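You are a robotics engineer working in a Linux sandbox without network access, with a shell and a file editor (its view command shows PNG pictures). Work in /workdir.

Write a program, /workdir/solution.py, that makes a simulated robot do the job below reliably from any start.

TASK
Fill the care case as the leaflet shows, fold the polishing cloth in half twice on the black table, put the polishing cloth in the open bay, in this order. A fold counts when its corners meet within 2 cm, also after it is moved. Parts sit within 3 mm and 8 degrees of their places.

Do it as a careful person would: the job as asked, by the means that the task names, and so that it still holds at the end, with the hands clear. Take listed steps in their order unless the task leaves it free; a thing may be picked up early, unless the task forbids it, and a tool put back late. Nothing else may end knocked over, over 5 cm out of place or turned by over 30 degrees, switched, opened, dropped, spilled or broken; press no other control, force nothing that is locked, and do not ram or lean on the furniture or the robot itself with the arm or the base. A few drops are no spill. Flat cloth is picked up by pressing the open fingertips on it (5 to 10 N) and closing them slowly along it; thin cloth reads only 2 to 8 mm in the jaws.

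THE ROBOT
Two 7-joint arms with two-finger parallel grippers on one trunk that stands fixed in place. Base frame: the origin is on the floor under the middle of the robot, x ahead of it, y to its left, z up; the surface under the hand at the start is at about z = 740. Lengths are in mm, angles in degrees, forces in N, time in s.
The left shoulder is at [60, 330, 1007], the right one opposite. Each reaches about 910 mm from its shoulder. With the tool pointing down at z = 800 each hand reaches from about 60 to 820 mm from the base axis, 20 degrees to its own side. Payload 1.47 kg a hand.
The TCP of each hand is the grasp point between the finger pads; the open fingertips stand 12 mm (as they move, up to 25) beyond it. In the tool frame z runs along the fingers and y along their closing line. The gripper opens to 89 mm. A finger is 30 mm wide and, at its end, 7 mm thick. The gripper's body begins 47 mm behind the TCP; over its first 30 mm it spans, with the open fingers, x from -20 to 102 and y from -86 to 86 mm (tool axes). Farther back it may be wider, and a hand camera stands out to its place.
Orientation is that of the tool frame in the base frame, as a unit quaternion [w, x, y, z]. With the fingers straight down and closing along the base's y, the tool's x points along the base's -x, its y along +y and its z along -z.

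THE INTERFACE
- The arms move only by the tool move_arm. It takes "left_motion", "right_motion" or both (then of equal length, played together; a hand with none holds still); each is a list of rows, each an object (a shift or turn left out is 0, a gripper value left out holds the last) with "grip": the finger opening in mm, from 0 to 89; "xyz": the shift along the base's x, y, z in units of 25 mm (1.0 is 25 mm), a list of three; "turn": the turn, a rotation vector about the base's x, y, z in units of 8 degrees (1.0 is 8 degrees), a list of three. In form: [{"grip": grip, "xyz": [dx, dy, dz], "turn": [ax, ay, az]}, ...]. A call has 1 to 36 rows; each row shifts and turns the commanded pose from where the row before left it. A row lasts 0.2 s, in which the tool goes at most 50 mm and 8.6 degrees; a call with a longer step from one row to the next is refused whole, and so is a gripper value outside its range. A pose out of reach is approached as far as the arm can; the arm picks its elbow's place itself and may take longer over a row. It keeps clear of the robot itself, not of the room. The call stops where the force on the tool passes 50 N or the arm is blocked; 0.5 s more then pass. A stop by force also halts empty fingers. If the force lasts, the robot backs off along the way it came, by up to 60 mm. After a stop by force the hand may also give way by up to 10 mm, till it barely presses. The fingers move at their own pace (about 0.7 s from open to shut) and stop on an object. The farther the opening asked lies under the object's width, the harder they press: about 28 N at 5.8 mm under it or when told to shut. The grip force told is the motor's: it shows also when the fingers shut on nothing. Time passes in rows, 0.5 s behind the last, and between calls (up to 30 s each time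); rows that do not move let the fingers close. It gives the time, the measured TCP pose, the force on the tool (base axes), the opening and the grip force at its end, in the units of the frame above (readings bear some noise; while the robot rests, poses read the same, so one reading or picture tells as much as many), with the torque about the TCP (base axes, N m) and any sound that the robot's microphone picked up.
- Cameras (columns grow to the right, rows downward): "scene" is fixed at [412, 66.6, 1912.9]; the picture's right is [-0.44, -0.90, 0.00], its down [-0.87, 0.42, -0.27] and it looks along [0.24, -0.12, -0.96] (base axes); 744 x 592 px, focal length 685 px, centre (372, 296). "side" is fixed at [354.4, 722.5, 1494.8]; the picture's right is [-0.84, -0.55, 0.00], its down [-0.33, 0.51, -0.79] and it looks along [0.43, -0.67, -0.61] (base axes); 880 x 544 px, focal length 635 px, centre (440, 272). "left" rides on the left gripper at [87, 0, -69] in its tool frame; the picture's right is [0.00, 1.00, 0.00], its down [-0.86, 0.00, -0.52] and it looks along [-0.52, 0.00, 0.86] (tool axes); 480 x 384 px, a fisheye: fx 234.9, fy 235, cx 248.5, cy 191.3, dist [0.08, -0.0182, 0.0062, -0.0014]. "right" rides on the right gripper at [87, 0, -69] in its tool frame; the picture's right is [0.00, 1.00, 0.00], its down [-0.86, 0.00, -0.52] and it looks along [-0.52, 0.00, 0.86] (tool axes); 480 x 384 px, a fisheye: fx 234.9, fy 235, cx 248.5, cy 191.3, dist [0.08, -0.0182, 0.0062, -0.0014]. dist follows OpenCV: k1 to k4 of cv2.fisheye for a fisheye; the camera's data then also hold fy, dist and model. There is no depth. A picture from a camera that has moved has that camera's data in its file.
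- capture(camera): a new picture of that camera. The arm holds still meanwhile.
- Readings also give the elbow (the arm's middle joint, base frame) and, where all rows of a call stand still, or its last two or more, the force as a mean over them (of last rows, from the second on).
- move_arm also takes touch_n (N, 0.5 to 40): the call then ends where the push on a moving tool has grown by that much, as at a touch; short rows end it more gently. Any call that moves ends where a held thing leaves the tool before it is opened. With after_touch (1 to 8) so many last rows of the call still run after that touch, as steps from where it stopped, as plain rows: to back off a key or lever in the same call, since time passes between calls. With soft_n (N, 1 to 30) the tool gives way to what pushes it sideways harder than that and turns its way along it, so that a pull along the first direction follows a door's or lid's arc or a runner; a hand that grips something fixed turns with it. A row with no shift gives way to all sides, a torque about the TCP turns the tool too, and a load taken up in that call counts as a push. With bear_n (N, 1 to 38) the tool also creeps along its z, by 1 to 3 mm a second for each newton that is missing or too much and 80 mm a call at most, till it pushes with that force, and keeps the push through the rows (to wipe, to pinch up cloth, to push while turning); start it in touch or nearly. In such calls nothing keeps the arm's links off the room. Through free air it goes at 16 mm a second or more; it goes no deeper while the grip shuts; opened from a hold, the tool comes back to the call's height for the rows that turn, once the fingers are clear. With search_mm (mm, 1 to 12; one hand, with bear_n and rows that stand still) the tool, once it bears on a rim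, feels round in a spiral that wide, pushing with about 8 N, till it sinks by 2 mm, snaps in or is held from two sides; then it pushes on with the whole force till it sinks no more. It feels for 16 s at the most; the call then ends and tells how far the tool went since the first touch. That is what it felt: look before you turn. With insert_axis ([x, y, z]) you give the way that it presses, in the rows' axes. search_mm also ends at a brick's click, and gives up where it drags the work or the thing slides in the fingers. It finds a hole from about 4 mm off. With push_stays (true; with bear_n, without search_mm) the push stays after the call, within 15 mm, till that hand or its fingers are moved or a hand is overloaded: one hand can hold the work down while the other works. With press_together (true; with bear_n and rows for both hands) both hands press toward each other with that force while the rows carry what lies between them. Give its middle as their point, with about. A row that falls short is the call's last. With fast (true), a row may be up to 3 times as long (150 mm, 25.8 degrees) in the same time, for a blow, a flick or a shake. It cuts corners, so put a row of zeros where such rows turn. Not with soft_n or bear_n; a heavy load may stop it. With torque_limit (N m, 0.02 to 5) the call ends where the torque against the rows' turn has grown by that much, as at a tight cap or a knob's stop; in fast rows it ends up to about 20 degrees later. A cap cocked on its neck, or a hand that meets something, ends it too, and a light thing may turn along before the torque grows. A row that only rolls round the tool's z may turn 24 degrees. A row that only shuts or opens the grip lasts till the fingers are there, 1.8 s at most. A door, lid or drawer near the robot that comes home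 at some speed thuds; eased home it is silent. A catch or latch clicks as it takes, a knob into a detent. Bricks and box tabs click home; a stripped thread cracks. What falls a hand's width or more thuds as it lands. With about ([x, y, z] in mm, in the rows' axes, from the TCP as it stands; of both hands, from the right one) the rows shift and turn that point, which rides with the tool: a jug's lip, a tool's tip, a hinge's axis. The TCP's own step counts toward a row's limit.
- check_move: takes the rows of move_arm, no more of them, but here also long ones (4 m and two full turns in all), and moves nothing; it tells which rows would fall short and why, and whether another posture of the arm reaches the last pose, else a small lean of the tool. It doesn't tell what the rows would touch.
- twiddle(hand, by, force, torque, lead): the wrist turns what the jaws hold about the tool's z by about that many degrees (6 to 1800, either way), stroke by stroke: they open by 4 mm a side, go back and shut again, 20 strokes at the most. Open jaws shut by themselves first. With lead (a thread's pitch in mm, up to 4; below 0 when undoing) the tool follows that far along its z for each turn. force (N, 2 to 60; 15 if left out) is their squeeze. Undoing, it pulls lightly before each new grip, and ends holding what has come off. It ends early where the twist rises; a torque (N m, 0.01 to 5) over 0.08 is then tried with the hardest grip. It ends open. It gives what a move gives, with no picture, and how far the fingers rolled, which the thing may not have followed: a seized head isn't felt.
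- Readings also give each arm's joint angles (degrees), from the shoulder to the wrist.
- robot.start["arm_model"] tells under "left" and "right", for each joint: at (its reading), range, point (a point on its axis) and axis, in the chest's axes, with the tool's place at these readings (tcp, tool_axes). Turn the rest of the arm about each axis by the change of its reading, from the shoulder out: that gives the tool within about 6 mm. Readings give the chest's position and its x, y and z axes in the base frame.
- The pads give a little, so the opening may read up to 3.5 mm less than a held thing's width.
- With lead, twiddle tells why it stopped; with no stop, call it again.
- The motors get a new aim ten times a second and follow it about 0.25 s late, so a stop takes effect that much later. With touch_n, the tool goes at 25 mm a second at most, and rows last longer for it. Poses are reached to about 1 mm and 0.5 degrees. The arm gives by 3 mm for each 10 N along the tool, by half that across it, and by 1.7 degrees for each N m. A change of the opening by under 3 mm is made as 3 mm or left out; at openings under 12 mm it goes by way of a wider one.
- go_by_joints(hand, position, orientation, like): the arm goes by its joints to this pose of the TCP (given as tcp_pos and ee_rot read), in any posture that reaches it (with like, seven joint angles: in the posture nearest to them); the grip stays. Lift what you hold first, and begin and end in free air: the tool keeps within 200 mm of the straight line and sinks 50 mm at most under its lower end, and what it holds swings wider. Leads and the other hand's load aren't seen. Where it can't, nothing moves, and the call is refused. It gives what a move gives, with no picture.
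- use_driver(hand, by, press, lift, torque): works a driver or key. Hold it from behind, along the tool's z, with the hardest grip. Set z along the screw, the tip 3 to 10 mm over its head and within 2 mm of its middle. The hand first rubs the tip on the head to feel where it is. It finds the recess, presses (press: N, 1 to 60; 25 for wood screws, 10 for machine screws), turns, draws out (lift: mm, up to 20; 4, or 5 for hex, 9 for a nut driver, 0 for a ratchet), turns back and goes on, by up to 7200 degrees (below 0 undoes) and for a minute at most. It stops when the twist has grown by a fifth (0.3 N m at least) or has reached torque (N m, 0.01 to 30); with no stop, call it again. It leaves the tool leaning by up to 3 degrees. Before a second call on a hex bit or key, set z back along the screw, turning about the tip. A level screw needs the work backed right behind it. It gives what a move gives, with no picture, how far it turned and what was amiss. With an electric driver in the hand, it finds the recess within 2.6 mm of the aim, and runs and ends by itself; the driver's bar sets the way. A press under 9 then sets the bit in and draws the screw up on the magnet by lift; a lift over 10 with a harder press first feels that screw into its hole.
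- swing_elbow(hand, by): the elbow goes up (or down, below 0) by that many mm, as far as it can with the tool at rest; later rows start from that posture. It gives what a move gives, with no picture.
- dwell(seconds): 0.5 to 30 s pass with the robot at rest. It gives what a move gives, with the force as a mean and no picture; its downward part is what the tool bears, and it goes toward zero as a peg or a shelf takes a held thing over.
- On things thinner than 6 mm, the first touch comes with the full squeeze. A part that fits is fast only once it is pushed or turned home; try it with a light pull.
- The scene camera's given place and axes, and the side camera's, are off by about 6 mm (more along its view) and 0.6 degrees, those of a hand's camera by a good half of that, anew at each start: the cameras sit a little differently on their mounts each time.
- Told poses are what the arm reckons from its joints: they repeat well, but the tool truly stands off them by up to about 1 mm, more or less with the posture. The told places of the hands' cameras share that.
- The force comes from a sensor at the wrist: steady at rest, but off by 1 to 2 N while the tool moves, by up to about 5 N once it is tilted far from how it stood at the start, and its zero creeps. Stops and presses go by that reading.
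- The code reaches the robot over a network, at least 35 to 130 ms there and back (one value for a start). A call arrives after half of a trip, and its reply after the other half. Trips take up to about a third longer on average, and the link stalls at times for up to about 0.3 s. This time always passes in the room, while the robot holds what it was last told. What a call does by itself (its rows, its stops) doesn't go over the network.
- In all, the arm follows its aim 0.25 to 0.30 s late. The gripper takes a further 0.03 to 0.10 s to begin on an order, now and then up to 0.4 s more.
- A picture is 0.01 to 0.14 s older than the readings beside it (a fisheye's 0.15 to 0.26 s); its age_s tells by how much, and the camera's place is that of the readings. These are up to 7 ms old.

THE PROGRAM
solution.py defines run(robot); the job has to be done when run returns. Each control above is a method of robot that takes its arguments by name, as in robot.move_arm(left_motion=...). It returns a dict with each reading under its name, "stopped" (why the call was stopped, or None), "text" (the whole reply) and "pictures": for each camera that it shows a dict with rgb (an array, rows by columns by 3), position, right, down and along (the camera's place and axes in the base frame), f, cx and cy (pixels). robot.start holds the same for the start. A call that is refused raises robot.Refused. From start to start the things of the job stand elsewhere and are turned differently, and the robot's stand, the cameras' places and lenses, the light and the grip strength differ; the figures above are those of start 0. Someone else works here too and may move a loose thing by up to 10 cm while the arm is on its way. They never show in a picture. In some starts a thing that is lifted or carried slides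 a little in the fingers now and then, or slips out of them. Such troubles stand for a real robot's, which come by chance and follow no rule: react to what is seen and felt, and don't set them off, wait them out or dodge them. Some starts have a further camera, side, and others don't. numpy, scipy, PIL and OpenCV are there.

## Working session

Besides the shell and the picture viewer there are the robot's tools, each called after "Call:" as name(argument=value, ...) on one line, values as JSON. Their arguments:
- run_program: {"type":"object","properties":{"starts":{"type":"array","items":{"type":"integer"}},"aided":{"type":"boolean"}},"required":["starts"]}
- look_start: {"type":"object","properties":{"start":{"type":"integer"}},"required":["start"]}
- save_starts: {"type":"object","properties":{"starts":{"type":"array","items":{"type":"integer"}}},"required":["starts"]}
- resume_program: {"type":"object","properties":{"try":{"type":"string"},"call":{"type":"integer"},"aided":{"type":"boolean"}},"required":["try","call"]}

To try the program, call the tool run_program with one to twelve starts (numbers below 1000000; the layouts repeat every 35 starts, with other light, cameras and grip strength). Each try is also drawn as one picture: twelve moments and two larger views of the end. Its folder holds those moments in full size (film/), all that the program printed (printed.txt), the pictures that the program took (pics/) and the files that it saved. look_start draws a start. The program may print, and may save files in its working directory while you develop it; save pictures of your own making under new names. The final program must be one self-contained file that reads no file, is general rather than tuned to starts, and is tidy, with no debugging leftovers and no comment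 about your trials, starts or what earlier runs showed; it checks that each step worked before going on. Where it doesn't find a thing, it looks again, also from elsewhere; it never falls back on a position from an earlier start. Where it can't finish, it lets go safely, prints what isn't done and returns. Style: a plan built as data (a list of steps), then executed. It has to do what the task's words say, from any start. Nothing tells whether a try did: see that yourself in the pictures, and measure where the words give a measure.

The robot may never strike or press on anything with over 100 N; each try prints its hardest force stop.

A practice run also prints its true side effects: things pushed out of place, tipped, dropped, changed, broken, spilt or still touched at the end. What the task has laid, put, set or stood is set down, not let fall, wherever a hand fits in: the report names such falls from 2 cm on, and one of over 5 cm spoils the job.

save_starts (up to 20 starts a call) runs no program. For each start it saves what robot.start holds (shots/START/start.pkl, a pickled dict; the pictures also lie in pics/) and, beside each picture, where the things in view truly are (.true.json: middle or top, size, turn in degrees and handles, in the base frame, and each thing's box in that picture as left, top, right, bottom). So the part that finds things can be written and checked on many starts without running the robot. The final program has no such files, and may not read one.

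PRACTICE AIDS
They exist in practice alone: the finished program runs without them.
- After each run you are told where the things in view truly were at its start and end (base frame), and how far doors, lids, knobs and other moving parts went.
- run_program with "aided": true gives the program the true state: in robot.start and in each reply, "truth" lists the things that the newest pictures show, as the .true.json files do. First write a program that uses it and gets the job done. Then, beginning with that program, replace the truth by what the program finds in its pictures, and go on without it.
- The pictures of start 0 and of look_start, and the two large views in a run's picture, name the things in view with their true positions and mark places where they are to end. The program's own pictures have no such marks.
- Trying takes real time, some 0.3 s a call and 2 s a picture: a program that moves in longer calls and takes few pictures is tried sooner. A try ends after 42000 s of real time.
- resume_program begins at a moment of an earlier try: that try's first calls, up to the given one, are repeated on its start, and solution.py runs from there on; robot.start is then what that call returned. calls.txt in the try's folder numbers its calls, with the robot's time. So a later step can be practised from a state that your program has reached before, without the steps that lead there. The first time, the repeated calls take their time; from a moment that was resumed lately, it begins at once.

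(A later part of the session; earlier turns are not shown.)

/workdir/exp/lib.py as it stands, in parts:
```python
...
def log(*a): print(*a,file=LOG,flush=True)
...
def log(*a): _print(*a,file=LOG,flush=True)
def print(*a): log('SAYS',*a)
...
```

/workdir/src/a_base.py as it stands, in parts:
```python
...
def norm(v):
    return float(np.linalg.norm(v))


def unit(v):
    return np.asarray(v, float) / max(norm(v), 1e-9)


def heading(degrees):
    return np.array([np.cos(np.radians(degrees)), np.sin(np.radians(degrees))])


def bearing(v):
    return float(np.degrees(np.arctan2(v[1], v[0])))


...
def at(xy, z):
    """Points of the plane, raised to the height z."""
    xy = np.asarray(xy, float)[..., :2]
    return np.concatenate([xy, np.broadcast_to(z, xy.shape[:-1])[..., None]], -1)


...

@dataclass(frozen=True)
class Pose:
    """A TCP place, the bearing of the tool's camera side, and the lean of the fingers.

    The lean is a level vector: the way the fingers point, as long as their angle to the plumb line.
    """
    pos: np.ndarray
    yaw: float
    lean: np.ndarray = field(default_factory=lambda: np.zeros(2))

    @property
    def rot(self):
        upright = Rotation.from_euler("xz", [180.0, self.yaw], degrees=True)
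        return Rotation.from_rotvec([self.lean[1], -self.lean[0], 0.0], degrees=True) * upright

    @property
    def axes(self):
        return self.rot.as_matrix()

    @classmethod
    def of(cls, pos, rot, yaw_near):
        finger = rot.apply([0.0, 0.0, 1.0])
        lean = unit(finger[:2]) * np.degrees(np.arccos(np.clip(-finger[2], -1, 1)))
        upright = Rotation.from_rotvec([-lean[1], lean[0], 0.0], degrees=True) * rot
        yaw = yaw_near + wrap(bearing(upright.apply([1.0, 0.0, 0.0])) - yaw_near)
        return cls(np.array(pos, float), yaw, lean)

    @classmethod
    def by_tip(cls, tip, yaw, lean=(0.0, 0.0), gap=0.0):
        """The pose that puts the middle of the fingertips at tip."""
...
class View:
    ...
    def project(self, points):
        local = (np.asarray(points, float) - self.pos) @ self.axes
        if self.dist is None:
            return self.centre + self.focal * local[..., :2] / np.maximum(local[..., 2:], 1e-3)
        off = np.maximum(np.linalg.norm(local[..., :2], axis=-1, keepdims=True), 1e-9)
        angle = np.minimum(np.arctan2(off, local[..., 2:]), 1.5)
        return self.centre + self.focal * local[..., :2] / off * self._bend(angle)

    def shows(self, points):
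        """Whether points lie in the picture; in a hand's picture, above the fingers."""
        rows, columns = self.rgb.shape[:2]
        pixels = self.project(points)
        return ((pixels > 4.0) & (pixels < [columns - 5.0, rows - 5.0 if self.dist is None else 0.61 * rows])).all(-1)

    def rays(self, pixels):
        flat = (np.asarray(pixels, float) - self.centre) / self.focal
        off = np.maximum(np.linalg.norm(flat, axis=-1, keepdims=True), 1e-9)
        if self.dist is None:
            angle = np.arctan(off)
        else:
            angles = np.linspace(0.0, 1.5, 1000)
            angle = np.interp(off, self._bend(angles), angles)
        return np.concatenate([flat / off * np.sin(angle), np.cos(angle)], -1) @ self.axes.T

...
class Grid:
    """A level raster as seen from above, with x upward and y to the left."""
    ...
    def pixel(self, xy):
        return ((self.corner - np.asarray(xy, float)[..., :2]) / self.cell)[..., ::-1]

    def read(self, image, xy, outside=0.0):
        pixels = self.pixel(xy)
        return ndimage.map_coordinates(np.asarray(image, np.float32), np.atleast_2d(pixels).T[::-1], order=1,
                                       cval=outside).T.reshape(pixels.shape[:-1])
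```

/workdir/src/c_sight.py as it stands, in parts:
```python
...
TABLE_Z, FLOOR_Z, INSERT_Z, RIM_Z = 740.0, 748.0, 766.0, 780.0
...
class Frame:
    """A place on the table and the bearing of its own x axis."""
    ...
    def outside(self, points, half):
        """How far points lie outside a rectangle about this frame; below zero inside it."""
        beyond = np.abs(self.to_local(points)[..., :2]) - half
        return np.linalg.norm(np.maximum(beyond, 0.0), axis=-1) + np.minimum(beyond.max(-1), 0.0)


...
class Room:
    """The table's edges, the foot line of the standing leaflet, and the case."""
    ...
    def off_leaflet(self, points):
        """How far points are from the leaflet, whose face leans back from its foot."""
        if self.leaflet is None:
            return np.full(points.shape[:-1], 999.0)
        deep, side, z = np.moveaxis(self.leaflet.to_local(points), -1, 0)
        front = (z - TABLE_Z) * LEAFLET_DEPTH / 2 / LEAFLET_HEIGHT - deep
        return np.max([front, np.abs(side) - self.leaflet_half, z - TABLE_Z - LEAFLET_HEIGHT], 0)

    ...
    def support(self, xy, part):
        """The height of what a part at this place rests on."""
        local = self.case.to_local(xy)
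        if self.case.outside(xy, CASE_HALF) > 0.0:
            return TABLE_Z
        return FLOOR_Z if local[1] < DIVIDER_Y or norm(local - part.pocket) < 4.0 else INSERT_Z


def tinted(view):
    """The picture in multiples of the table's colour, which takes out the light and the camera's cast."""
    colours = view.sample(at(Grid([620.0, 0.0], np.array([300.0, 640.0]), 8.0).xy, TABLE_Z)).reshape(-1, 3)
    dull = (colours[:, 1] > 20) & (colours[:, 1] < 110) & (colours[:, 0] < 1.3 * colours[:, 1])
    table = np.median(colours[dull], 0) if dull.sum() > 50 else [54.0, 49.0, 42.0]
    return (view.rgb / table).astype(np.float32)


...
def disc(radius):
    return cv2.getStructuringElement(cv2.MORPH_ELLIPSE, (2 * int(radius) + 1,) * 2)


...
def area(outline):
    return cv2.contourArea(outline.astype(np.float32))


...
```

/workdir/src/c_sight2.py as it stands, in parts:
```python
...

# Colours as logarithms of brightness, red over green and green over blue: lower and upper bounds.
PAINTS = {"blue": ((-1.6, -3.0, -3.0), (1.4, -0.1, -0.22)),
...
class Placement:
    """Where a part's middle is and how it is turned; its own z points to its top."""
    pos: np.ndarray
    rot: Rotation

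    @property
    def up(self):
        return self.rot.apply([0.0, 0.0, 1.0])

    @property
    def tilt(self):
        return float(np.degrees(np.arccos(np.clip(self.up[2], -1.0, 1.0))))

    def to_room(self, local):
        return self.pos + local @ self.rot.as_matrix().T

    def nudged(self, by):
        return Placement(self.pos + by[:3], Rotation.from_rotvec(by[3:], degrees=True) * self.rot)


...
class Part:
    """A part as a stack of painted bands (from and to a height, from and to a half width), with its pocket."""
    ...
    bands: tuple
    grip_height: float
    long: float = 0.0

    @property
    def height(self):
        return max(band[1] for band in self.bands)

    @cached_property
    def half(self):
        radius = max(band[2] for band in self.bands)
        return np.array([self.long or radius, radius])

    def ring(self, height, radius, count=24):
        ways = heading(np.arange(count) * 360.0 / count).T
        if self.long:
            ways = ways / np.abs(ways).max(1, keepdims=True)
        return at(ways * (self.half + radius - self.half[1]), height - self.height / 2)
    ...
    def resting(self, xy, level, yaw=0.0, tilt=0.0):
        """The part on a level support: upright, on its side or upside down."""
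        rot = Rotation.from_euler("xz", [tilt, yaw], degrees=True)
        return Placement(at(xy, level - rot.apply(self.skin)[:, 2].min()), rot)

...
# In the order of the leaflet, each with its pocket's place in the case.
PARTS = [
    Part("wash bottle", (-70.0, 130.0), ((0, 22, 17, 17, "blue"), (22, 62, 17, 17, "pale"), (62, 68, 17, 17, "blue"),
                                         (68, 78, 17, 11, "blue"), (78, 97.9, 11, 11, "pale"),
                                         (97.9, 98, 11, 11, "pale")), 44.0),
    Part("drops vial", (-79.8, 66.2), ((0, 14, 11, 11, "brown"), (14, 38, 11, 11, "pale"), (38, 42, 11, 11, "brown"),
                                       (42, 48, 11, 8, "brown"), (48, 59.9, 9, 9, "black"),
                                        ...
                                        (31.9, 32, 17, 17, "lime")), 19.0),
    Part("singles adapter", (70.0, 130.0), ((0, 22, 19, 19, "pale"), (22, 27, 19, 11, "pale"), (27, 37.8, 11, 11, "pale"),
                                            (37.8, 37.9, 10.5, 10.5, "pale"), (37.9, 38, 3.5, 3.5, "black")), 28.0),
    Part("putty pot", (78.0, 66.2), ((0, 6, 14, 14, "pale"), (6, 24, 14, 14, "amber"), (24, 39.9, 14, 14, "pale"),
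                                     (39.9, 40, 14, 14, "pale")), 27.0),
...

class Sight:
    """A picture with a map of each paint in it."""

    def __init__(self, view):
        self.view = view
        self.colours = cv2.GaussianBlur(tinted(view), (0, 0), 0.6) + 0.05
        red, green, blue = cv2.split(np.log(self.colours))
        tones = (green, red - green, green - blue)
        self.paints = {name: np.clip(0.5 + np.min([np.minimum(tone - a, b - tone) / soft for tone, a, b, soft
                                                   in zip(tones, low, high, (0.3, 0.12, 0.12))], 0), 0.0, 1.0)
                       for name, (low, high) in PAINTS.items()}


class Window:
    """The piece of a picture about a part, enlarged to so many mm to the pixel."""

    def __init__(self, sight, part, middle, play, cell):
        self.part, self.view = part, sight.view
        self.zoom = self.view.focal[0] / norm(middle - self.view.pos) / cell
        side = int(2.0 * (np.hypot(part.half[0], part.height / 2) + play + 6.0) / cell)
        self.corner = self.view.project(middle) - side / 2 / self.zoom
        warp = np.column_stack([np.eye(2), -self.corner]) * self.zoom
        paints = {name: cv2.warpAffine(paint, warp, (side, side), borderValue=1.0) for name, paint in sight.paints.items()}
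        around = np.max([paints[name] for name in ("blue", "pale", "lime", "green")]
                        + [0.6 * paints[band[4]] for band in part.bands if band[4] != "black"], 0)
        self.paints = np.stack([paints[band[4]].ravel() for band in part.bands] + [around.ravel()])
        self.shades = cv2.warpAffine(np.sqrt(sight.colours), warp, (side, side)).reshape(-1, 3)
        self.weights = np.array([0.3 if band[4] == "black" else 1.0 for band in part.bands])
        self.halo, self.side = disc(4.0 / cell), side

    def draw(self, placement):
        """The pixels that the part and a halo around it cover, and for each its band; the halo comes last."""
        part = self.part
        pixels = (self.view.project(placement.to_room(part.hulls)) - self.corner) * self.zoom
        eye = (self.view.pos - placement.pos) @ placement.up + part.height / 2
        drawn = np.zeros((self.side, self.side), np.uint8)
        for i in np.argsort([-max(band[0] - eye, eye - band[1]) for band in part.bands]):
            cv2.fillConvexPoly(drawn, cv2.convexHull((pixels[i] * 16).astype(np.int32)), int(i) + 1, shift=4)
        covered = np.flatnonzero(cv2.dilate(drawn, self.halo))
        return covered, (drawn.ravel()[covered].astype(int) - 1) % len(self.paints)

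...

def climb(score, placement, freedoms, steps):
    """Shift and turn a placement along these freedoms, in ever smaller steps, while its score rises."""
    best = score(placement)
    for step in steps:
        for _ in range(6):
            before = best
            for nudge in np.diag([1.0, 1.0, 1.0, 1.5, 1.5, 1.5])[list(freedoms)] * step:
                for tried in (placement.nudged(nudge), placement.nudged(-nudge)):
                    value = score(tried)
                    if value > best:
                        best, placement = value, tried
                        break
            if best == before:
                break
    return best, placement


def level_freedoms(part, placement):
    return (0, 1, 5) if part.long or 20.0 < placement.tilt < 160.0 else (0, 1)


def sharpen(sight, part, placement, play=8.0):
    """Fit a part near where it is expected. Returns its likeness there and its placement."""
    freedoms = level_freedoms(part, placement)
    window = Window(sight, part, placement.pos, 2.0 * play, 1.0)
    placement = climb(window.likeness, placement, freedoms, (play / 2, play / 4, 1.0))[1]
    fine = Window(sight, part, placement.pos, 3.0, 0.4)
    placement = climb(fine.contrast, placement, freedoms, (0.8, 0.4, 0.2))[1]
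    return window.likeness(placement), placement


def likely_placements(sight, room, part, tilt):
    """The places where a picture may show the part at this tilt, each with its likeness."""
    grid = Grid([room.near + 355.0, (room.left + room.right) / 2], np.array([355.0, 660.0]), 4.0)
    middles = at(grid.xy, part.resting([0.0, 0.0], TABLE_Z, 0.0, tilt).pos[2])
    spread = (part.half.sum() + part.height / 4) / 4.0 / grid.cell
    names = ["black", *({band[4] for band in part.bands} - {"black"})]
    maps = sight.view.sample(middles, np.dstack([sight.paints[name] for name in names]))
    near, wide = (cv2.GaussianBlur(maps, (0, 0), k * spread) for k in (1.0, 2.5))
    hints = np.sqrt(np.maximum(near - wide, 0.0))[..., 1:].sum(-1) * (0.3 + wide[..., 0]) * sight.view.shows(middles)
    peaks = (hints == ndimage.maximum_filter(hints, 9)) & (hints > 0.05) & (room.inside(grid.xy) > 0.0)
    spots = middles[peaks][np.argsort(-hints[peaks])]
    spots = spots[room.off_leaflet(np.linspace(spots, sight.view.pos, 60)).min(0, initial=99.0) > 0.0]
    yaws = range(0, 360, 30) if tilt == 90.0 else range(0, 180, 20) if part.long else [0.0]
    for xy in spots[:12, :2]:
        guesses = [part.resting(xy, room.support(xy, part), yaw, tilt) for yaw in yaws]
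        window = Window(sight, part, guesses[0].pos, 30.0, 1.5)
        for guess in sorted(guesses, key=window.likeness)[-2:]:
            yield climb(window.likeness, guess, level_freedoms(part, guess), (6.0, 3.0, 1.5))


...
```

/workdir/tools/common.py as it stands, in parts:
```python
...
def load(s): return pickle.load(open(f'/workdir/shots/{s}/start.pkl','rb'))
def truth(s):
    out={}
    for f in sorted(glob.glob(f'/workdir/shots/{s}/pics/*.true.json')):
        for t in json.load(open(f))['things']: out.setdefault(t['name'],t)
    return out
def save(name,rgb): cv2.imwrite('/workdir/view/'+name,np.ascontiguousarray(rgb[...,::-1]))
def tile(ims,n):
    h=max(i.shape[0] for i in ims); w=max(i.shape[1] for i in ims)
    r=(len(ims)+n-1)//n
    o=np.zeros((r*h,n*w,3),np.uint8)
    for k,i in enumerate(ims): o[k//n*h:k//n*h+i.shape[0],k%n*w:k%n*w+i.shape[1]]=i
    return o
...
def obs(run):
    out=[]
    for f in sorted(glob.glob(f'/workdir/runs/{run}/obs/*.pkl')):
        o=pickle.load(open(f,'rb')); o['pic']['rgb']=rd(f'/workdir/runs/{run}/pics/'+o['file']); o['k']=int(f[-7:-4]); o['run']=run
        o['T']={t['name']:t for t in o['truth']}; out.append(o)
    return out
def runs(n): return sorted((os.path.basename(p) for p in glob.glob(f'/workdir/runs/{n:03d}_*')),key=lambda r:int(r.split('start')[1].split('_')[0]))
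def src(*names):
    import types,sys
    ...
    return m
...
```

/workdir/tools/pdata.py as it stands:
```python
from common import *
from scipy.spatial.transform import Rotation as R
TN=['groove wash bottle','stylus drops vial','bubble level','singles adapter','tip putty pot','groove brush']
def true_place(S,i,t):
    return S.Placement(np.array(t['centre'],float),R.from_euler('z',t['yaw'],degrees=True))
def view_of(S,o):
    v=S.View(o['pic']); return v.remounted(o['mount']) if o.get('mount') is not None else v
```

```bash
cd /workdir; cp src/c_sight2.py exp/old_sight2.py; python3 - <<'EOF'
p='src/a_base.py'; s=open(p).read()
a=s.index("    def shows(self, points):"); b=s.index("    def rays(")
s=s[:a]+'''    def open_at(self, pixels):
        """Whether pixels lie in the picture; in a hand's picture, above or between the open fingers."""
        size = np.array(self.rgb.shape[1::-1])
        inside = ((pixels > 4.0) & (pixels < size - 5.0)).all(-1)
        if self.dist is None:
            return inside
        aside, down = np.moveaxis((pixels - self.centre) / self.focal, -1, 0)
        return inside & (down < np.where(np.abs(aside) < 0.28, 0.55, 0.16)) & (np.hypot(aside, down) < 1.17)

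    def shows(self, points):
        return self.open_at(self.project(points))

'''+s[b:]
open(p,'w').write(s)

p='src/c_sight2.py'; s=open(p).read()
a=s.index("# Colours as log"); b=s.index("@dataclass(frozen=True)\nclass Placement")
s=s[:a]+'''@dataclass(frozen=True)
class Paint:
    """Tones are logarithms against the table's: of brightness, of red over green and of green over blue."""
    sideways: tuple
    upward: tuple
    spread: tuple

    def density(self, tones, facing_up):
        """How likely these tones are on a face that looks up (1), sideways (0) or any way (None)."""
        low, high = np.array(self.sideways), np.array(self.upward)
        middle = low + (high - low) * (0.5 if facing_up is None else facing_up)
        spread = np.hypot(self.spread, (high - low) * (0.4 if facing_up is None else 0.0)).astype(np.float32)
        off = (tones - middle.astype(np.float32)) / spread
        return (1.0 + (off * off).sum(-1) / 6.0) ** -4.5 / (14.0 * spread.prod())


WHITE = Paint((0.55, 0.04, 0.11), (1.33, -0.01, 0.03), (0.28, 0.04, 0.06))
STEEL = Paint((0.25, 0.01, 0.05), (0.95, 0.0, 0.03), (0.4, 0.035, 0.06))
BLACK = Paint((-1.05, 0.08, 0.16), (0.0, 0.0, 0.0), (0.3, 0.08, 0.1))
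BLUE = Paint((-0.35, -0.4, -0.5), (0.12, -0.41, -0.54), (0.3, 0.12, 0.12))
BROWN = Paint((-0.95, 0.5, 0.4), (-0.58, 0.49, 0.44), (0.33, 0.14, 0.15))
BRASS = Paint((-0.73, 0.33, 0.85), (0.89, 0.18, 0.71), (0.3, 0.1, 0.27))
LIME = Paint((0.7, -0.09, 1.1), (1.3, -0.11, 0.95), (0.2, 0.04, 0.3))
AMBER = Paint((0.2, 0.2, 1.15), (0.9, 0.17, 1.3), (0.3, 0.06, 0.4))
GREEN = Paint((0.0, -0.72, 0.56), (0.85, -0.52, 0.34), (0.3, 0.17, 0.13))
LEAST_LIKENESS = 0.3


'''+s[b:]
for k,v in dict(blue='BLUE',brown='BROWN',black='BLACK',brass='BRASS',lime='LIME',amber='AMBER',green='GREEN',pale='WHITE').items():
    a=s.index("PARTS = ["); b=s.index("class Sight")
    s=s[:a]+s[a:b].replace(f'"{k}"',v)+s[b:]
s=s.replace("(22, 62, 17, 17, WHITE), (62, 68,","(22, 65, 17, 17, WHITE), (65, 68,")
a=s.index('Part("singles'); b=s.index('Part("putty'); s=s[:a]+s[a:b].replace('WHITE','STEEL')+s[b:]
a=s.index("class Sight"); b=s.index("def climb")
s=s[:a]+'''class Sight:
    """A picture in tones."""

    def __init__(self, view):
        self.view = view
        self.colours = cv2.GaussianBlur(tinted(view), (0, 0), 0.6) + 0.05
        red, green, blue = cv2.split(np.log(self.colours))
        self.tones = cv2.merge([green, red - green, green - blue])


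def commonness(tones, sample):
    """How common each of these tones is among those of a sample."""
    steps = np.array([0.14, 0.045, 0.07], np.float32)
    cells, some = (np.clip(t / steps + [20.0, 24.0, 14.0], 0.0, 39.0) for t in (tones, sample))
    counts = np.bincount(np.round(some).astype(int) @ [1600, 40, 1], minlength=40 ** 3).reshape(40, 40, 40)
    counts = ndimage.gaussian_filter(counts.astype(np.float32), 0.8, truncate=3.0)
    return ndimage.map_coordinates(counts, np.moveaxis(cells, -1, 0), order=1) / max(len(sample), 1) / steps.prod() + 0.1


def against_table(tones, sample):
    """Tones and a sample of their surroundings, both measured from the table's tone in that sample."""
    table = sample[(np.abs(sample - [0.0, 0.0, 0.02]) < [0.8, 0.12, 0.16]).all(-1)]
    base = np.median(table, 0) if len(table) > 0.1 * len(sample) + 10 else np.zeros(3, np.float32)
    return tones - base, sample - base


def evidence(part, upright, tones, sample):
    """For each band of a part and each tone: how much that tone speaks for the band and against the surroundings."""
    tones, sample = against_table(tones, sample)
    usual = commonness(tones, sample)
    return np.array([np.log(0.12 + np.minimum(paint.density(tones, float(r0 > r1 or z1 - z0 < 1.0) if upright else None)
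                                              / usual, 20.0)) for z0, z1, r0, r1, paint in part.bands])


class Window:
    """The piece of a picture about a part, enlarged to so many mm to the pixel."""

    def __init__(self, sight, part, placement, play, cell):
        self.part, self.view, self.cell = part, sight.view, cell
        self.zoom = self.view.focal[0] / norm(placement.pos - self.view.pos) / cell
        radius = np.hypot(part.half[0], part.height / 2)
        self.side = side = int(2.0 * (radius + play + 6.0) / cell)
        middle = self.view.project(placement.pos)
        self.corner = middle - side / 2 / self.zoom
        pixels = (self.corner + np.stack(np.indices((side, side))[::-1], -1) / self.zoom).astype(np.float32)
        ring = middle + heading(np.arange(0.0, 360.0, 3.0)).T * np.linspace(
            radius + 4.0, radius + 34.0, 12)[:, None, None] / cell / self.zoom
        tones, around, colours = (cv2.remap(image, where.astype(np.float32), None, cv2.INTER_LINEAR).reshape(-1, 3)
                                  for image, where in ((sight.tones, pixels), (sight.tones, ring), (sight.colours, pixels)))
        self.shown = self.view.open_at(pixels).ravel()
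        self.shades = np.sqrt(colours)
        self.evidence = evidence(part, placement.tilt < 20.0, tones, around[self.view.open_at(ring).ravel()]) * self.shown

    def draw(self, placement):
        """For each pixel the number of the band that covers it, from 1 on."""
        part = self.part
        pixels = (self.view.project(placement.to_room(part.hulls)) - self.corner) * self.zoom
        eye = (self.view.pos - placement.pos) @ placement.up + part.height / 2
        drawn = np.zeros((self.side, self.side), np.uint8)
        for i in np.argsort([-max(band[0] - eye, eye - band[1]) for band in part.bands]):
            cv2.fillConvexPoly(drawn, cv2.convexHull((pixels[i] * 16).astype(np.int32)), int(i) + 1, shift=4)
        return drawn

    def weigh(self, placement):
        """The evidence for each band, and its size."""
        drawn = self.draw(placement).ravel()
        covered = np.flatnonzero(drawn)
        bands = drawn[covered] - 1
        return (np.bincount(bands, weights, len(self.evidence)) for weights in (self.evidence[bands, covered], None))

    def score(self, placement):
        """The evidence for the part at this placement, over all of its area."""
        return float(next(self.weigh(placement)).sum()) * self.cell ** 2

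    def likeness(self, placement):
        """From 0 to 1: how well each band that can stand out does so."""
        sums, sizes = self.weigh(placement)
        weights = np.sqrt(sizes) * [0.2 if band[4] is BLACK else 1.0 for band in self.part.bands]
        shares = np.clip((sums / np.maximum(sizes, 1) + 1.0) / 4.0, 0.03, 1.0)
        return float(np.exp(np.log(shares) @ weights / weights.sum())) if sizes.any() else 0.0

    def contrast(self, placement):
        """How much of the picture's variation the part's bands and a halo around them account for."""
        drawn = self.draw(placement)
        covered = np.flatnonzero(cv2.dilate(drawn, disc(4.0 / self.cell)))
        bands, shades = drawn.ravel()[covered], self.shades[covered]
        sizes = np.maximum(np.bincount(bands), 1)
        within = (shades ** 2).sum() - sum((np.bincount(bands, shade) ** 2 / sizes).sum() for shade in shades.T)
        return -within / max(len(covered), 1)


@dataclass(frozen=True)
class Find:
    score: float
    likeness: float
    placement: Placement


'''+s[b:]
a=s.index("def sharpen")
s=s[:a]+'''def settle(sight, part, guess, play):
    """Fit a part near a guess, at the height and tilt of that guess."""
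    window = Window(sight, part, guess, play + 6.0, 1.3)
    score, placement = climb(window.score, guess, level_freedoms(part, guess), (play / 2, play / 4, 1.0))
    return Find(score, window.likeness(placement), placement)


def sharpen(sight, part, placement):
    """Fit the edges of a part that has been found to within a millimetre or two."""
    window = Window(sight, part, placement, 3.0, 0.4)
    return climb(window.contrast, placement, level_freedoms(part, placement), (0.8, 0.4, 0.2))[1]


def likely_spots(sight, room, part, tilt, grid):
    """The places of a grid at which a picture shows the part's paints, the likeliest first."""
    middles = at(grid.xy, part.resting([0.0, 0.0], TABLE_Z, 0.0, tilt).pos[2])
    tones, shown = sight.view.sample(middles, sight.tones), sight.view.shows(middles)
    hints = np.maximum(evidence(part, tilt == 0.0, tones, tones[shown]), 0.0) * shown
    spread = (part.half.sum() + part.height / 4) / 4.0 / grid.cell
    layers = [hints[[band[4] is paint for band in part.bands]].max(0) for paint in {band[4] for band in part.bands} - {BLACK}]
    hints = sum(np.sqrt(np.maximum(cv2.GaussianBlur(layer, (0, 0), spread) - cv2.GaussianBlur(layer, (0, 0), 2.5 * spread), 0.0))
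                for layer in layers)
    peaks = (hints == ndimage.maximum_filter(hints, 7)) & (hints > 0.1) & shown & (room.inside(grid.xy) > 0.0)
    spots = middles[peaks][np.argsort(-hints[peaks])]
    return spots[room.off_leaflet(np.linspace(spots, sight.view.pos, 60)).min(0, initial=99.0) > 0.0][:8, :2]


def finds_at(sight, room, part, tilt, xy):
    """The best fits of a part that rests about this place at this tilt."""
    yaws = range(0, 360, 30) if tilt == 90.0 else range(0, 180, 20) if part.long else [0.0]
    guesses = [part.resting(xy, room.support(xy, part), yaw, tilt) for yaw in yaws]
    if len(guesses) > 2:
        guesses = sorted(guesses, key=Window(sight, part, guesses[0], 0.0, 2.0).score)[-2:]
    return [settle(sight, part, guess, 16.0) for guess in guesses]


def spot_parts(sight, room, tilts, known, grid):
    """Each part that a picture shows on a grid, at one of its tilts; of two that claim one spot, the likelier gets it."""
    claims = [(Find(np.inf, 1.0, placement), part) for part, placement in known.items()]
    claims += [(find, part) for part, own in tilts.items() for tilt in own for xy in likely_spots(sight, room, part, tilt, grid)
               for find in finds_at(sight, room, part, tilt, xy) if find.likeness > LEAST_LIKENESS]
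    found, taken = {}, []
    for find, part in sorted(claims, key=lambda claim: -claim[0].score * claim[0].likeness):
        shape = cv2.convexHull(sight.view.project(find.placement.to_room(part.skin)).astype(np.float32))
        if part not in found and all(cv2.intersectConvexConvex(shape, other)[0] < 0.4 * min(area(shape), area(other))
                                     for other in taken):
            found[part] = find
            taken.append(shape)
    return {part: find for part, find in found.items() if part not in known}


def triangulate(sights, part, placement):
    """Fit a part whose height and tilt are not known in several pictures."""
    ray = np.append(unit(sights[0].view.pos - placement.pos), np.zeros(3))
    windows = [Window(sight, part, placement.nudged(20.0 * ray), 45.0, 1.2) for sight in sights]

    def score(tried):
        return np.mean([window.score(tried) for window in windows])

    start = max((placement.nudged(rise * ray) for rise in range(-24, 72, 4)), key=score)
    best, placement = climb(score, start, range(6), (6.0, 3.0, 1.5, 0.7))
    if not part.long:
        turn = Rotation.from_euler("xz", [placement.tilt, bearing(placement.up) + 90.0], degrees=True)
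        placement = Placement(placement.pos, turn)
    return Find(best, min(window.likeness(placement) for window in windows), placement)
'''
open(p,'w').write(s)
EOF
cd tools; cat > t_sp.py <<'EOF'
from pdata import *
import sys,time
S=src()
def room_of(o):
    T=o['T']; tb=T['black table']['top']; room=S.Room(tb[0]-355,tb[1]-645,tb[1]+645); c=T['care case']; room.case=S.Frame(np.array(c['centre'][:2]),c['yaw'])
    L=truth(int(o['run'].split('start')[1])%35).get('care kit leaflet')
    if L: room.leaflet=S.Frame(np.array(L['centre'][:2])-96.5*S.heading(L['yaw']+90),L['yaw']+90); room.leaflet_half=220
    return room
if __name__=='__main__':
  out=[]; t0=time.time(); n=0
  S.LEAST_LIKENESS=.15
  for r in runs(18)[int(sys.argv[1])::2]:
    for o in obs(r):
        if o['tag'] not in('measure','views_of_table','overlook') or o['k']>26: continue
        v=view_of(S,o); room=room_of(o); sight=S.Sight(v); n+=1
        tp={p:true_place(S,i,o['T'][TN[i]]) for i,p in enumerate(S.PARTS) if TN[i] in o['T']}
        known={p:q for p,q in tp.items() if room.case.outside(q.pos,S.CASE_HALF)<0}
        grid=S.Grid([room.near+355,(room.left+room.right)/2],np.array([355.,660.]),4.) if o['cam']=='scene' else S.Grid(v.pos[:2],330.,4.)
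        f=S.spot_parts(sight,room,{p:(0.,) for p in S.PARTS if p not in known},known,grid)
        for i,p in enumerate(S.PARTS):
            if p in known or p not in tp: continue
            vis=v.shows(tp[p].to_room(p.skin)).all() and (o['cam']=='scene' or S.norm(tp[p].pos-v.pos)<420)
            e=S.norm(f[p].placement.pos-tp[p].pos) if p in f else np.nan
            e2=S.norm(S.sharpen(sight,p,f[p].placement).pos-tp[p].pos) if p in f and e<10 and vis else np.nan
            out.append((r,o['k'],i,o['cam'],vis,e,e2,f[p].score if p in f else 0,f[p].likeness if p in f else 0,S.norm(tp[p].pos-v.pos)))
  pickle.dump(out,open(f'/tmp/sp{sys.argv[1]}.pkl','wb')); print(n,(time.time()-t0)/n)
EOF
cat > t_sp2.py <<'EOF'
import pickle,numpy as np
R=sum((pickle.load(open(f'/tmp/sp{k}.pkl','rb')) for k in (0,1)),[])
pc=lambda a,q,n=2:np.round(np.percentile(a,q),n) if len(a) else '-'
for scene in (True,False):
  for i in range(6):
    A=[r for r in R if r[2]==i and (r[3]=='scene')==scene]
    ok=[r for r in A if r[4] and r[5]<14]; miss=[r for r in A if r[4] and not r[5]<14]; fa=[r for r in A if r[5]>25]
    near=[r for r in ok if r[3]=='right' and r[9]<260]
    print(i,'ok',len(ok),'like',pc([r[8] for r in ok],[0,5,50]),'score',pc([r[7] for r in ok],[0,5,50],0),'false',len(fa),pc([r[8] for r in fa],[50,90,100]),pc([r[7] for r in fa],[50,100],0),'err',pc([r[5] for r in near],[50,90],1),pc([r[6] for r in near],[50,90],1),'miss',len(miss),[f'{r[0][9:]}:{r[1]}' for r in miss][:6])
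EOF
python3 t_sp.py 0 & python3 t_sp.py 1; wait; python3 t_sp2.py
```

```text
80 0.6856339663267136
94 0.6924931521111346
0 ok 18 like [0.33 0.33 0.48] score [102. 103. 270.] false 1 [0.16 0.16 0.16] [54. 54.] err - - miss 6 ['7:1', '7:6', '29:1', '29:6', '16:1', '16:6']
1 ok 14 like [0.19 0.2  0.43] score [-4. -4. 35.] false 2 [0.16 0.17 0.17] [-103.  -96.] err - - miss 10 ['3:1', '3:6', '7:1', '7:6', '20:1', '20:6']
2 ok 18 like [0.56 0.57 0.64] score [144. 146. 290.] false 0 - - err - - miss 6 ['7:1', '7:6', '29:1', '29:6', '16:1', '16:6']
3 ok 16 like [0.46 0.47 0.65] score [121. 125. 266.] false 2 [0.99 0.99 0.99] [463. 463.] err - - miss 8 ['3:1', '3:6', '7:1', '7:6', '29:1', '29:6']
4 ok 18 like [0.55 0.56 0.66] score [ 94.  94. 230.] false 2 [0.71 0.71 0.71] [63. 63.] err - - miss 6 ['7:1', '7:6', '29:1', '29:6', '16:1', '16:6']
5 ok 18 like [0.65 0.66 0.72] score [223. 230. 616.] false 0 - - err - - miss 6 ['7:1', '7:6', '29:1', '29:6', '16:1', '16:6']
0 ok 33 like [0.2  0.31 0.6 ] score [ 288.  362. 5319.] false 9 [0.24 0.25 0.25] [106. 366.] err [1.1 1.5] [1.2 1.9] miss 0 []
1 ok 27 like [0.17 0.19 0.5 ] score [-12.   5. 621.] false 47 [0.25 0.26 0.27] [  0. 377.] err [2.4 3.2] [1.6 3.8] miss 19 ['0:12', '3:12', '3:16', '7:13', '15:13', '20:7']
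2 ok 38 like [0.24 0.32 0.66] score [ 354.  402. 1903.] false 31 [0.25 0.25 0.31] [  0. 289.] err [0.8 2.4] [1.6 3.5] miss 4 ['3:19', '7:18', '4:16', '9:16']
3 ok 51 like [0.24 0.35 0.71] score [ 321.  350. 2283.] false 72 [0.26 0.58 0.99] [  85. 5403.] err [1.6 3.1] [1.5 2.9] miss 2 ['4:23', '26:8']
4 ok 40 like [0.36 0.55 0.76] score [ 294.  308. 1598.] false 59 [0.25 0.29 0.45] [  0. 448.] err [1.  1.8] [1.1 1.6] miss 1 ['16:23']
5 ok 28 like [0.17 0.27 0.7 ] score [-255.  295. 1501.] false 13 [0.25 0.32 0.4 ] [   0. 1384.] err [1.3 4.8] [0.7 2.9] miss 2 ['15:16', '20:17']
```

```bash
cd /workdir; sed -i 's|self.zoom = self.view.focal\[0\] / norm(placement.pos - self.view.pos) / cell|self.zoom = norm(placement.pos - self.view.pos) / self.view.focal[0] / cell|' src/c_sight2.py; cd tools; sed -i "s|if L: room.leaflet=.*|if L: y=S.wrap(L['yaw']+90,180); room.leaflet=S.Frame(np.array(L['centre'][:2])-96.5*S.heading(y),y); room.leaflet_half=220|" t_sp.py;  python3 t_sp.py 0 & python3 t_sp.py 1; wait; python3 t_sp2.py; python3 -c "
from common import *
for n in (7,29,16,3): print(truth(n).get('care kit leaflet'))"
```

```text
80 0.8245971590280533
94 0.7491120505840221
0 ok 16 like [0.38 0.38 0.61] score [1972. 1975. 3402.] false 0 - - err - - miss 8 ['7:1', '7:6', '29:1', '29:6', '16:1', '16:6']
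1 ok 16 like [0.28 0.28 0.51] score [150. 150. 922.] false 1 [0.17 0.17 0.17] [-608. -608.] err - - miss 8 ['3:1', '3:6', '7:1', '7:6', '29:1', '29:6']
2 ok 18 like [0.67 0.68 0.79] score [3850. 3905. 4385.] false 0 - - err - - miss 6 ['7:1', '7:6', '29:1', '29:6', '16:1', '16:6']
3 ok 18 like [0.78 0.78 0.85] score [3624. 3631. 3797.] false 0 - - err - - miss 6 ['7:1', '7:6', '29:1', '29:6', '16:1', '16:6']
4 ok 18 like [0.72 0.72 0.83] score [2366. 2366. 2839.] false 0 - - err - - miss 6 ['7:1', '7:6', '29:1', '29:6', '16:1', '16:6']
5 ok 18 like [0.7  0.7  0.78] score [6535. 6729. 7602.] false 0 - - err - - miss 6 ['7:1', '7:6', '29:1', '29:6', '16:1', '16:6']
0 ok 32 like [0.25 0.37 0.73] score [1994. 2389. 4513.] false 9 [0.25 0.25 0.25] [   0. 1247.] err [1.  1.9] [1.1 1.9] miss 1 ['16:9']
1 ok 30 like [0.18 0.23 0.51] score [108. 148. 815.] false 38 [0.25 0.26 0.28] [  0. 737.] err [2.4 3.3] [1.4 2.7] miss 16 ['0:12', '7:13', '15:13', '20:7', '20:13', '29:8']
2 ok 42 like [0.3  0.52 0.72] score [ 870. 2877. 4329.] false 29 [0.25 0.25 0.26] [ 0. 78.] err [1.4 2.2] [1.4 2.9] miss 0 []
3 ok 53 like [0.59 0.61 0.8 ] score [2350. 2496. 3422.] false 67 [0.26 0.32 0.48] [ 138. 2422.] err [1.7 3. ] [1.5 2.9] miss 0 []
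4 ok 41 like [0.58 0.7  0.82] score [2293. 2414. 3083.] false 63 [0.25 0.27 0.63] [   0. 2427.] err [1.  1.9] [1.2 1.7] miss 0 []
5 ok 28 like [0.26 0.3  0.6 ] score [ 122. 1013. 4830.] false 13 [0.27 0.35 0.45] [ 367. 2314.] err [1.  4.6] [0.8 0.9] miss 2 ['3:13', '15:16']
None
{'name': 'care kit leaflet', 'centre': [757.0, -151.0, 873.0], 'size': [420.0, 193.0, 265.0], 'yaw': -91.0, 'tilt': 0, 'foot_top_z': [740.0, 1005.0], 'box': [-6, 220, 227, 402]}
{'name': 'care kit leaflet', 'centre': [841.0, 114.0, 873.0], 'size': [420.0, 193.0, 265.0], 'yaw': -93.0, 'tilt': 0, 'foot_top_z': [740.0, 1005.0], 'box': [104, 242, 315, 358]}
{'name': 'care kit leaflet', 'centre': [801.0, 107.0, 873.0], 'size': [420.0, 193.0, 265.0], 'yaw': -101.0, 'tilt': 0, 'foot_top_z': [740.0, 1005.0], 'box': [-19, 193, 257, 401]}
```

```bash
cd /workdir/tools; cat > t_v.py <<'EOF'
from t_sp import *
R_=sum((pickle.load(open(f'/tmp/sp{k}.pkl','rb')) for k in (0,1)),[])
i=int(sys.argv[1]); p=S.PARTS[i]; ims=[]
for r in [r for r in R_ if r[2]==i and r[4] and (not r[5]<(25 if r[3]=='scene' else 14) or r[8]<.35)][:40]:
    o=[o for o in obs(r[0]) if o['k']==r[1]][0]; v=view_of(S,o); pl=true_place(S,i,o['T'][TN[i]]); sight=S.Sight(v)
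    f=S.settle(sight,p,pl,10. if r[3]!='scene' else 20.); w=S.Window(sight,p,f.placement,8,.6); sums,sizes=w.weigh(f.placement)
    im=(np.clip(w.shades.reshape(w.side,w.side,3)*.38,0,1)*255).astype(np.uint8); d=w.draw(f.placement); im[cv2.Canny(d*40,10,20)>0]//=2
    im=cv2.resize(im,(160,160)); cv2.putText(im,f"{r[0][9:]}:{r[1]} {f.likeness:.2f} {f.score:.0f}",(2,12),0,.4,(255,255,0)); cv2.putText(im,' '.join(f'{x:.1f}' for x in sums/np.maximum(sizes,1)),(2,152),0,.35,(255,255,0)); ims.append(im)
save('a.png',tile(ims,8))
EOF
python3 t_v.py 1
```

```text
(no output)
```

View /workdir/view/a.png

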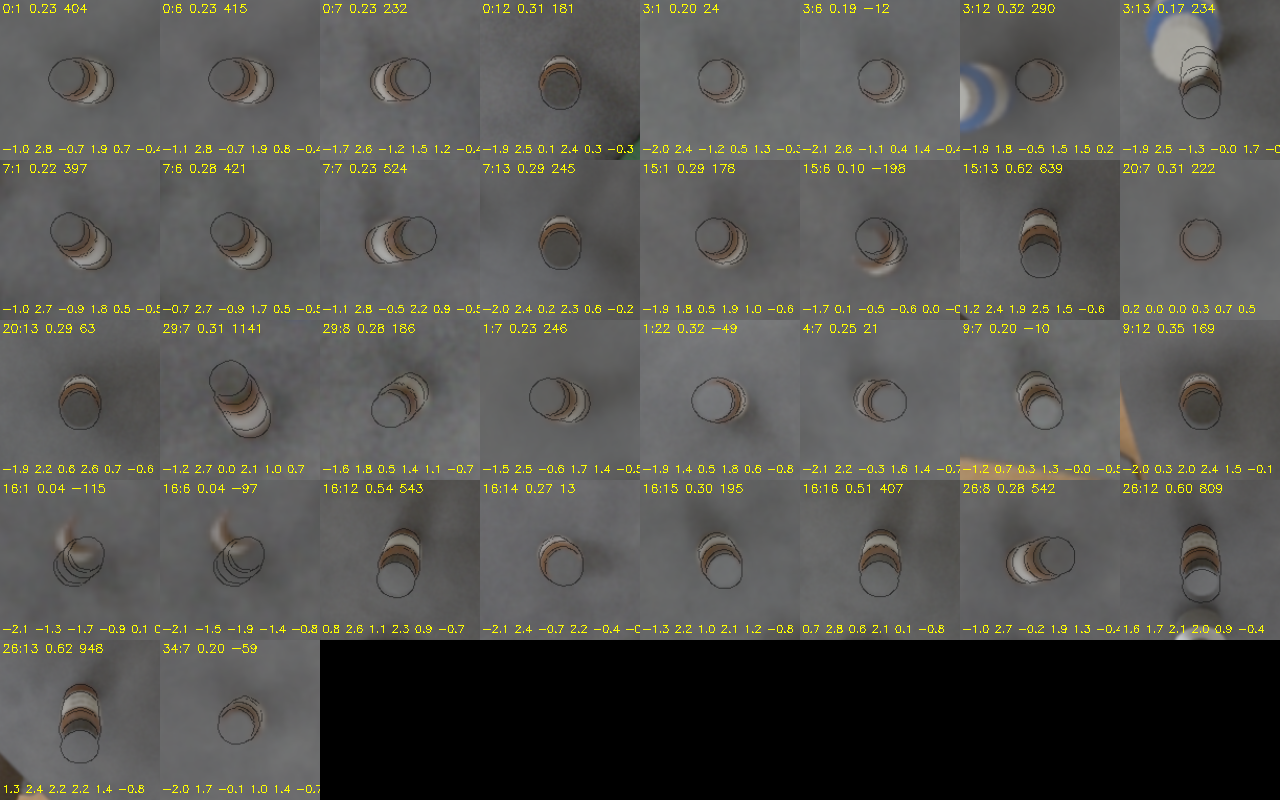

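```bash
cd /workdir; python3 - <<'EOF'
p='src/c_sight2.py'; s=open(p).read()
a=s.index("    return np.array([np.log(0.12"); b=s.index("class Window")
s=s[:a]+'''    ratios = [paint.density(tones, float(r0 > r1 or z1 - z0 < 1.0) if upright else None) / usual
              for z0, z1, r0, r1, paint in part.bands]
    return np.array([np.log((0.7 if band[4] is BLACK else 0.2) + np.minimum(ratio, 20.0))
                     for band, ratio in zip(part.bands, ratios)])


'''+s[b:]
a=s.index("    def weigh(self"); b=s.index("    def contrast(")
s=s[:a]+'''    def weigh(self, placement):
        """For each pixel that the part covers, its band and its evidence."""
        drawn = self.draw(placement).ravel()
        covered = np.flatnonzero(drawn)
        return drawn[covered] - 1, self.evidence[drawn[covered] - 1, covered]

    def score(self, placement):
        """The evidence for the part at this placement, over all of its area."""
        return float(self.weigh(placement)[1].sum()) * self.cell ** 2

    def likeness(self, placement):
        """From 0 to 1: how much of each paint that can stand out does so."""
        bands, values = self.weigh(placement)
        patches = [values[np.array([band[4] is paint for band in self.part.bands])[bands]] for paint in self.part.paints]
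        weights = np.array([len(patch) for patch in patches]) ** 0.5
        shares = [np.clip(patch / 2.0, 0.0, 1.0).sum() / max(len(patch), 1) for patch in patches]
        return float(np.exp(np.log(np.maximum(shares, 0.02)) @ weights / weights.sum())) if weights.any() else 0.0

'''+s[b:]
s=s.replace('''    @cached_property
    def half(self):''','''    @property
    def paints(self):
        return {band[4] for band in self.bands} - {BLACK}

    @cached_property
    def half(self):''')
s=s.replace("for paint in {band[4] for band in part.bands} - {BLACK}]","for paint in part.paints]")
s=s.replace('''                for layer in layers)
''','''                for layer in layers)
    hints *= 0.2 + cv2.GaussianBlur((np.abs(tones) < [0.8, 0.12, 0.16]).all(-1).astype(np.float32), (0, 0), 30.0 / grid.cell)
''').replace("(hints > 0.1)","(hints > 0.05)").replace("[:8, :2]","[:10, :2]")
open(p,'w').write(s)
EOF
cd tools; sed -i "s/r\[5\]<14/r[5]<(24 if scene else 14)/g" t_sp2.py; sed -i "s/; sums,sizes=w.weigh(f.placement)/; bb,vv=w.weigh(f.placement); sums=np.bincount(bb,vv); sizes=np.bincount(bb)/" t_v.py; python3 t_sp.py 0 & python3 t_sp.py 1; wait; python3 t_sp2.py
```

```text
80 0.9012295454740524
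94 0.8251439738780895
0 ok 24 like [0.66 0.66 0.72] score [2058. 2163. 3749.] false 0 - - err - - miss 0 []
1 ok 21 like [0.46 0.57 0.71] score [ 373.  451. 1283.] false 1 [0.16 0.16 0.16] [-365. -365.] err - - miss 3 ['3:1', '3:6', '16:6']
2 ok 24 like [0.72 0.74 0.83] score [3819. 3925. 4447.] false 0 - - err - - miss 0 []
3 ok 24 like [0.84 0.84 0.88] score [3639. 3674. 3934.] false 0 - - err - - miss 0 []
4 ok 24 like [0.4  0.43 0.83] score [2340. 2355. 2841.] false 0 - - err - - miss 0 []
5 ok 22 like [0.35 0.37 0.51] score [1525. 1970. 3200.] false 0 - - err - - miss 2 ['9:6', '34:6']
0 ok 33 like [0.65 0.71 0.83] score [2137. 2431. 4456.] false 2 [0.21 0.23 0.23] [-337.  -70.] err [1.  1.9] [1.2 1.9] miss 0 []
1 ok 29 like [0.15 0.3  0.71] score [ 114.  335. 1097.] false 1 [0.35 0.35 0.35] [332. 332.] err [2.5 3.1] [nan nan] miss 17 ['0:12', '3:16', '7:13', '15:13', '20:13', '29:8']
2 ok 42 like [0.38 0.6  0.77] score [1157. 3074. 4230.] false 0 - - err [1.4 2.2] [1.4 2.9] miss 0 []
3 ok 53 like [0.63 0.65 0.85] score [2464. 2601. 3471.] false 28 [0.24 0.43 0.56] [ 417. 2457.] err [2. 3.] [1.5 2.9] miss 0 []
4 ok 41 like [0.48 0.56 0.87] score [2296. 2428. 3104.] false 5 [0.21 0.26 0.28] [454. 821.] err [1.  1.9] [1.2 1.7] miss 0 []
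5 ok 28 like [0.16 0.19 0.42] score [-294.  -31. 2465.] false 6 [0.23 0.34 0.39] [1391. 2558.] err [1.1 6.9] [nan nan] miss 2 ['15:16', '29:7']
```

```bash
cd /workdir/tools; python3 - <<'EOF'
from t_sp import *
for r,k,i in (('018_start15',13,1),('018_start3',16,1),('018_start26',13,1),('018_start15',16,5),('018_start0',16,5)):
    o=[o for o in obs(r) if o['k']==k][0]; v=view_of(S,o); room=room_of(o); sight=S.Sight(v); p=S.PARTS[i]; t=o['T'][TN[i]]
    grid=S.Grid(v.pos[:2],330.,4.)
    sp=S.likely_spots(sight,room,p,0.,grid); print(r,k,t['centre'],t['yaw'],(sp-t['centre'][:2]).round()[:4].tolist())
    xy=sp[np.argmin(np.linalg.norm(sp-t['centre'][:2],axis=1))]
    print([(round(f.score),round(f.likeness,2),(f.placement.pos-t['centre']).round(1),round(S.bearing(f.placement.rot.apply([1,0,0])))) for f in S.finds_at(sight,room,p,0.,xy)])
    f=S.settle(sight,p,true_place(S,i,t),4.); print('true',f.score,f.likeness)
    for q in S.PARTS:
        print('   ',q.name,[(round(f.score),round(f.likeness,2)) for f in S.finds_at(sight,room,q,0.,xy)],end='')
    print()
EOF
```

```text
018_start15 13 [532.0, 200.0, 770.0] 94.0 [[8.0, 4.0], [208.0, -48.0], [-0.0, 100.0], [-76.0, -12.0]]
[(-130, 0.02, array([19.8, 16. ,  0. ]), 0)]
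true 950.768480834961 0.8212842136004687
    wash bottle [(-2180, 0.02)]    drops vial [(-130, 0.02)]    bubble level [(-2747, 0.03)]    singles adapter [(0, 0.0)]    putty pot [(-964, 0.12)]    groove brush [(-693, 0.02), (-686, 0.02)]
018_start3 16 [383.0, 299.0, 770.0] -146.0 [[3.0, 5.0], [91.0, -15.0], [-81.0, -59.0], [83.0, -59.0]]
[(-15, 0.04, array([6.8, 8.9, 0. ]), 0)]
true 1035.6306384277345 0.7735674670875516
    wash bottle [(-2119, 0.03)]    drops vial [(-15, 0.04)]    bubble level [(-2775, 0.02)]    singles adapter [(-875, 0.12)]    putty pot [(-967, 0.11)]    groove brush [(-1634, 0.02), (-4072, 0.02)]
018_start26 13 [464.0, 200.0, 770.0] 116.0 [[7.0, 6.0], [95.0, 58.0], [111.0, -58.0], [-61.0, -14.0]]
[(-230, 0.02, array([14.7, 18.1,  0. ]), 0)]
true 1297.3559790039064 0.837363547239737
    wash bottle [(-2597, 0.05)]    drops vial [(-230, 0.02)]    bubble level [(-1863, 0.06)]    singles adapter [(-808, 0.12)]    putty pot [(-831, 0.12)]    groove brush [(-957, 0.02), (-1060, 0.02)]
018_start15 16 [567.0, 500.0, 759.0] 43.0 [[-42.0, -12.0], [18.0, 24.0]]
[(647, 0.32, array([2. , 8.8, 0. ]), 42), (-1363, 0.25, array([17. , 23.8,  0. ]), 46)]
true 6329.757604980469 0.7130286269774542
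    wash bottle [(-1361, 0.02)]    drops vial [(-1186, 0.02)]    bubble level [(-751, 0.02)]    singles adapter [(0, 0.0)]    putty pot [(-492, 0.02)]    groove brush [(647, 0.32), (-1363, 0.25)]
018_start0 16 [570.0, 207.0, 759.0] 5.0 [[-23.0, -1.0]]
[(4499, 0.54, array([0.3, 1.1, 0. ]), 5), (4519, 0.54, array([1.3, 1.1, 0. ]), 5)]
true 8861.576064453126 0.8578262242859692
    wash bottle [(-220, 0.02)]    drops vial [(-859, 0.02)]    bubble level [(0, 0.0)]    singles adapter [(0, 0.0)]    putty pot [(0, 0.0)]    groove brush [(4499, 0.54), (4519, 0.54)]
```

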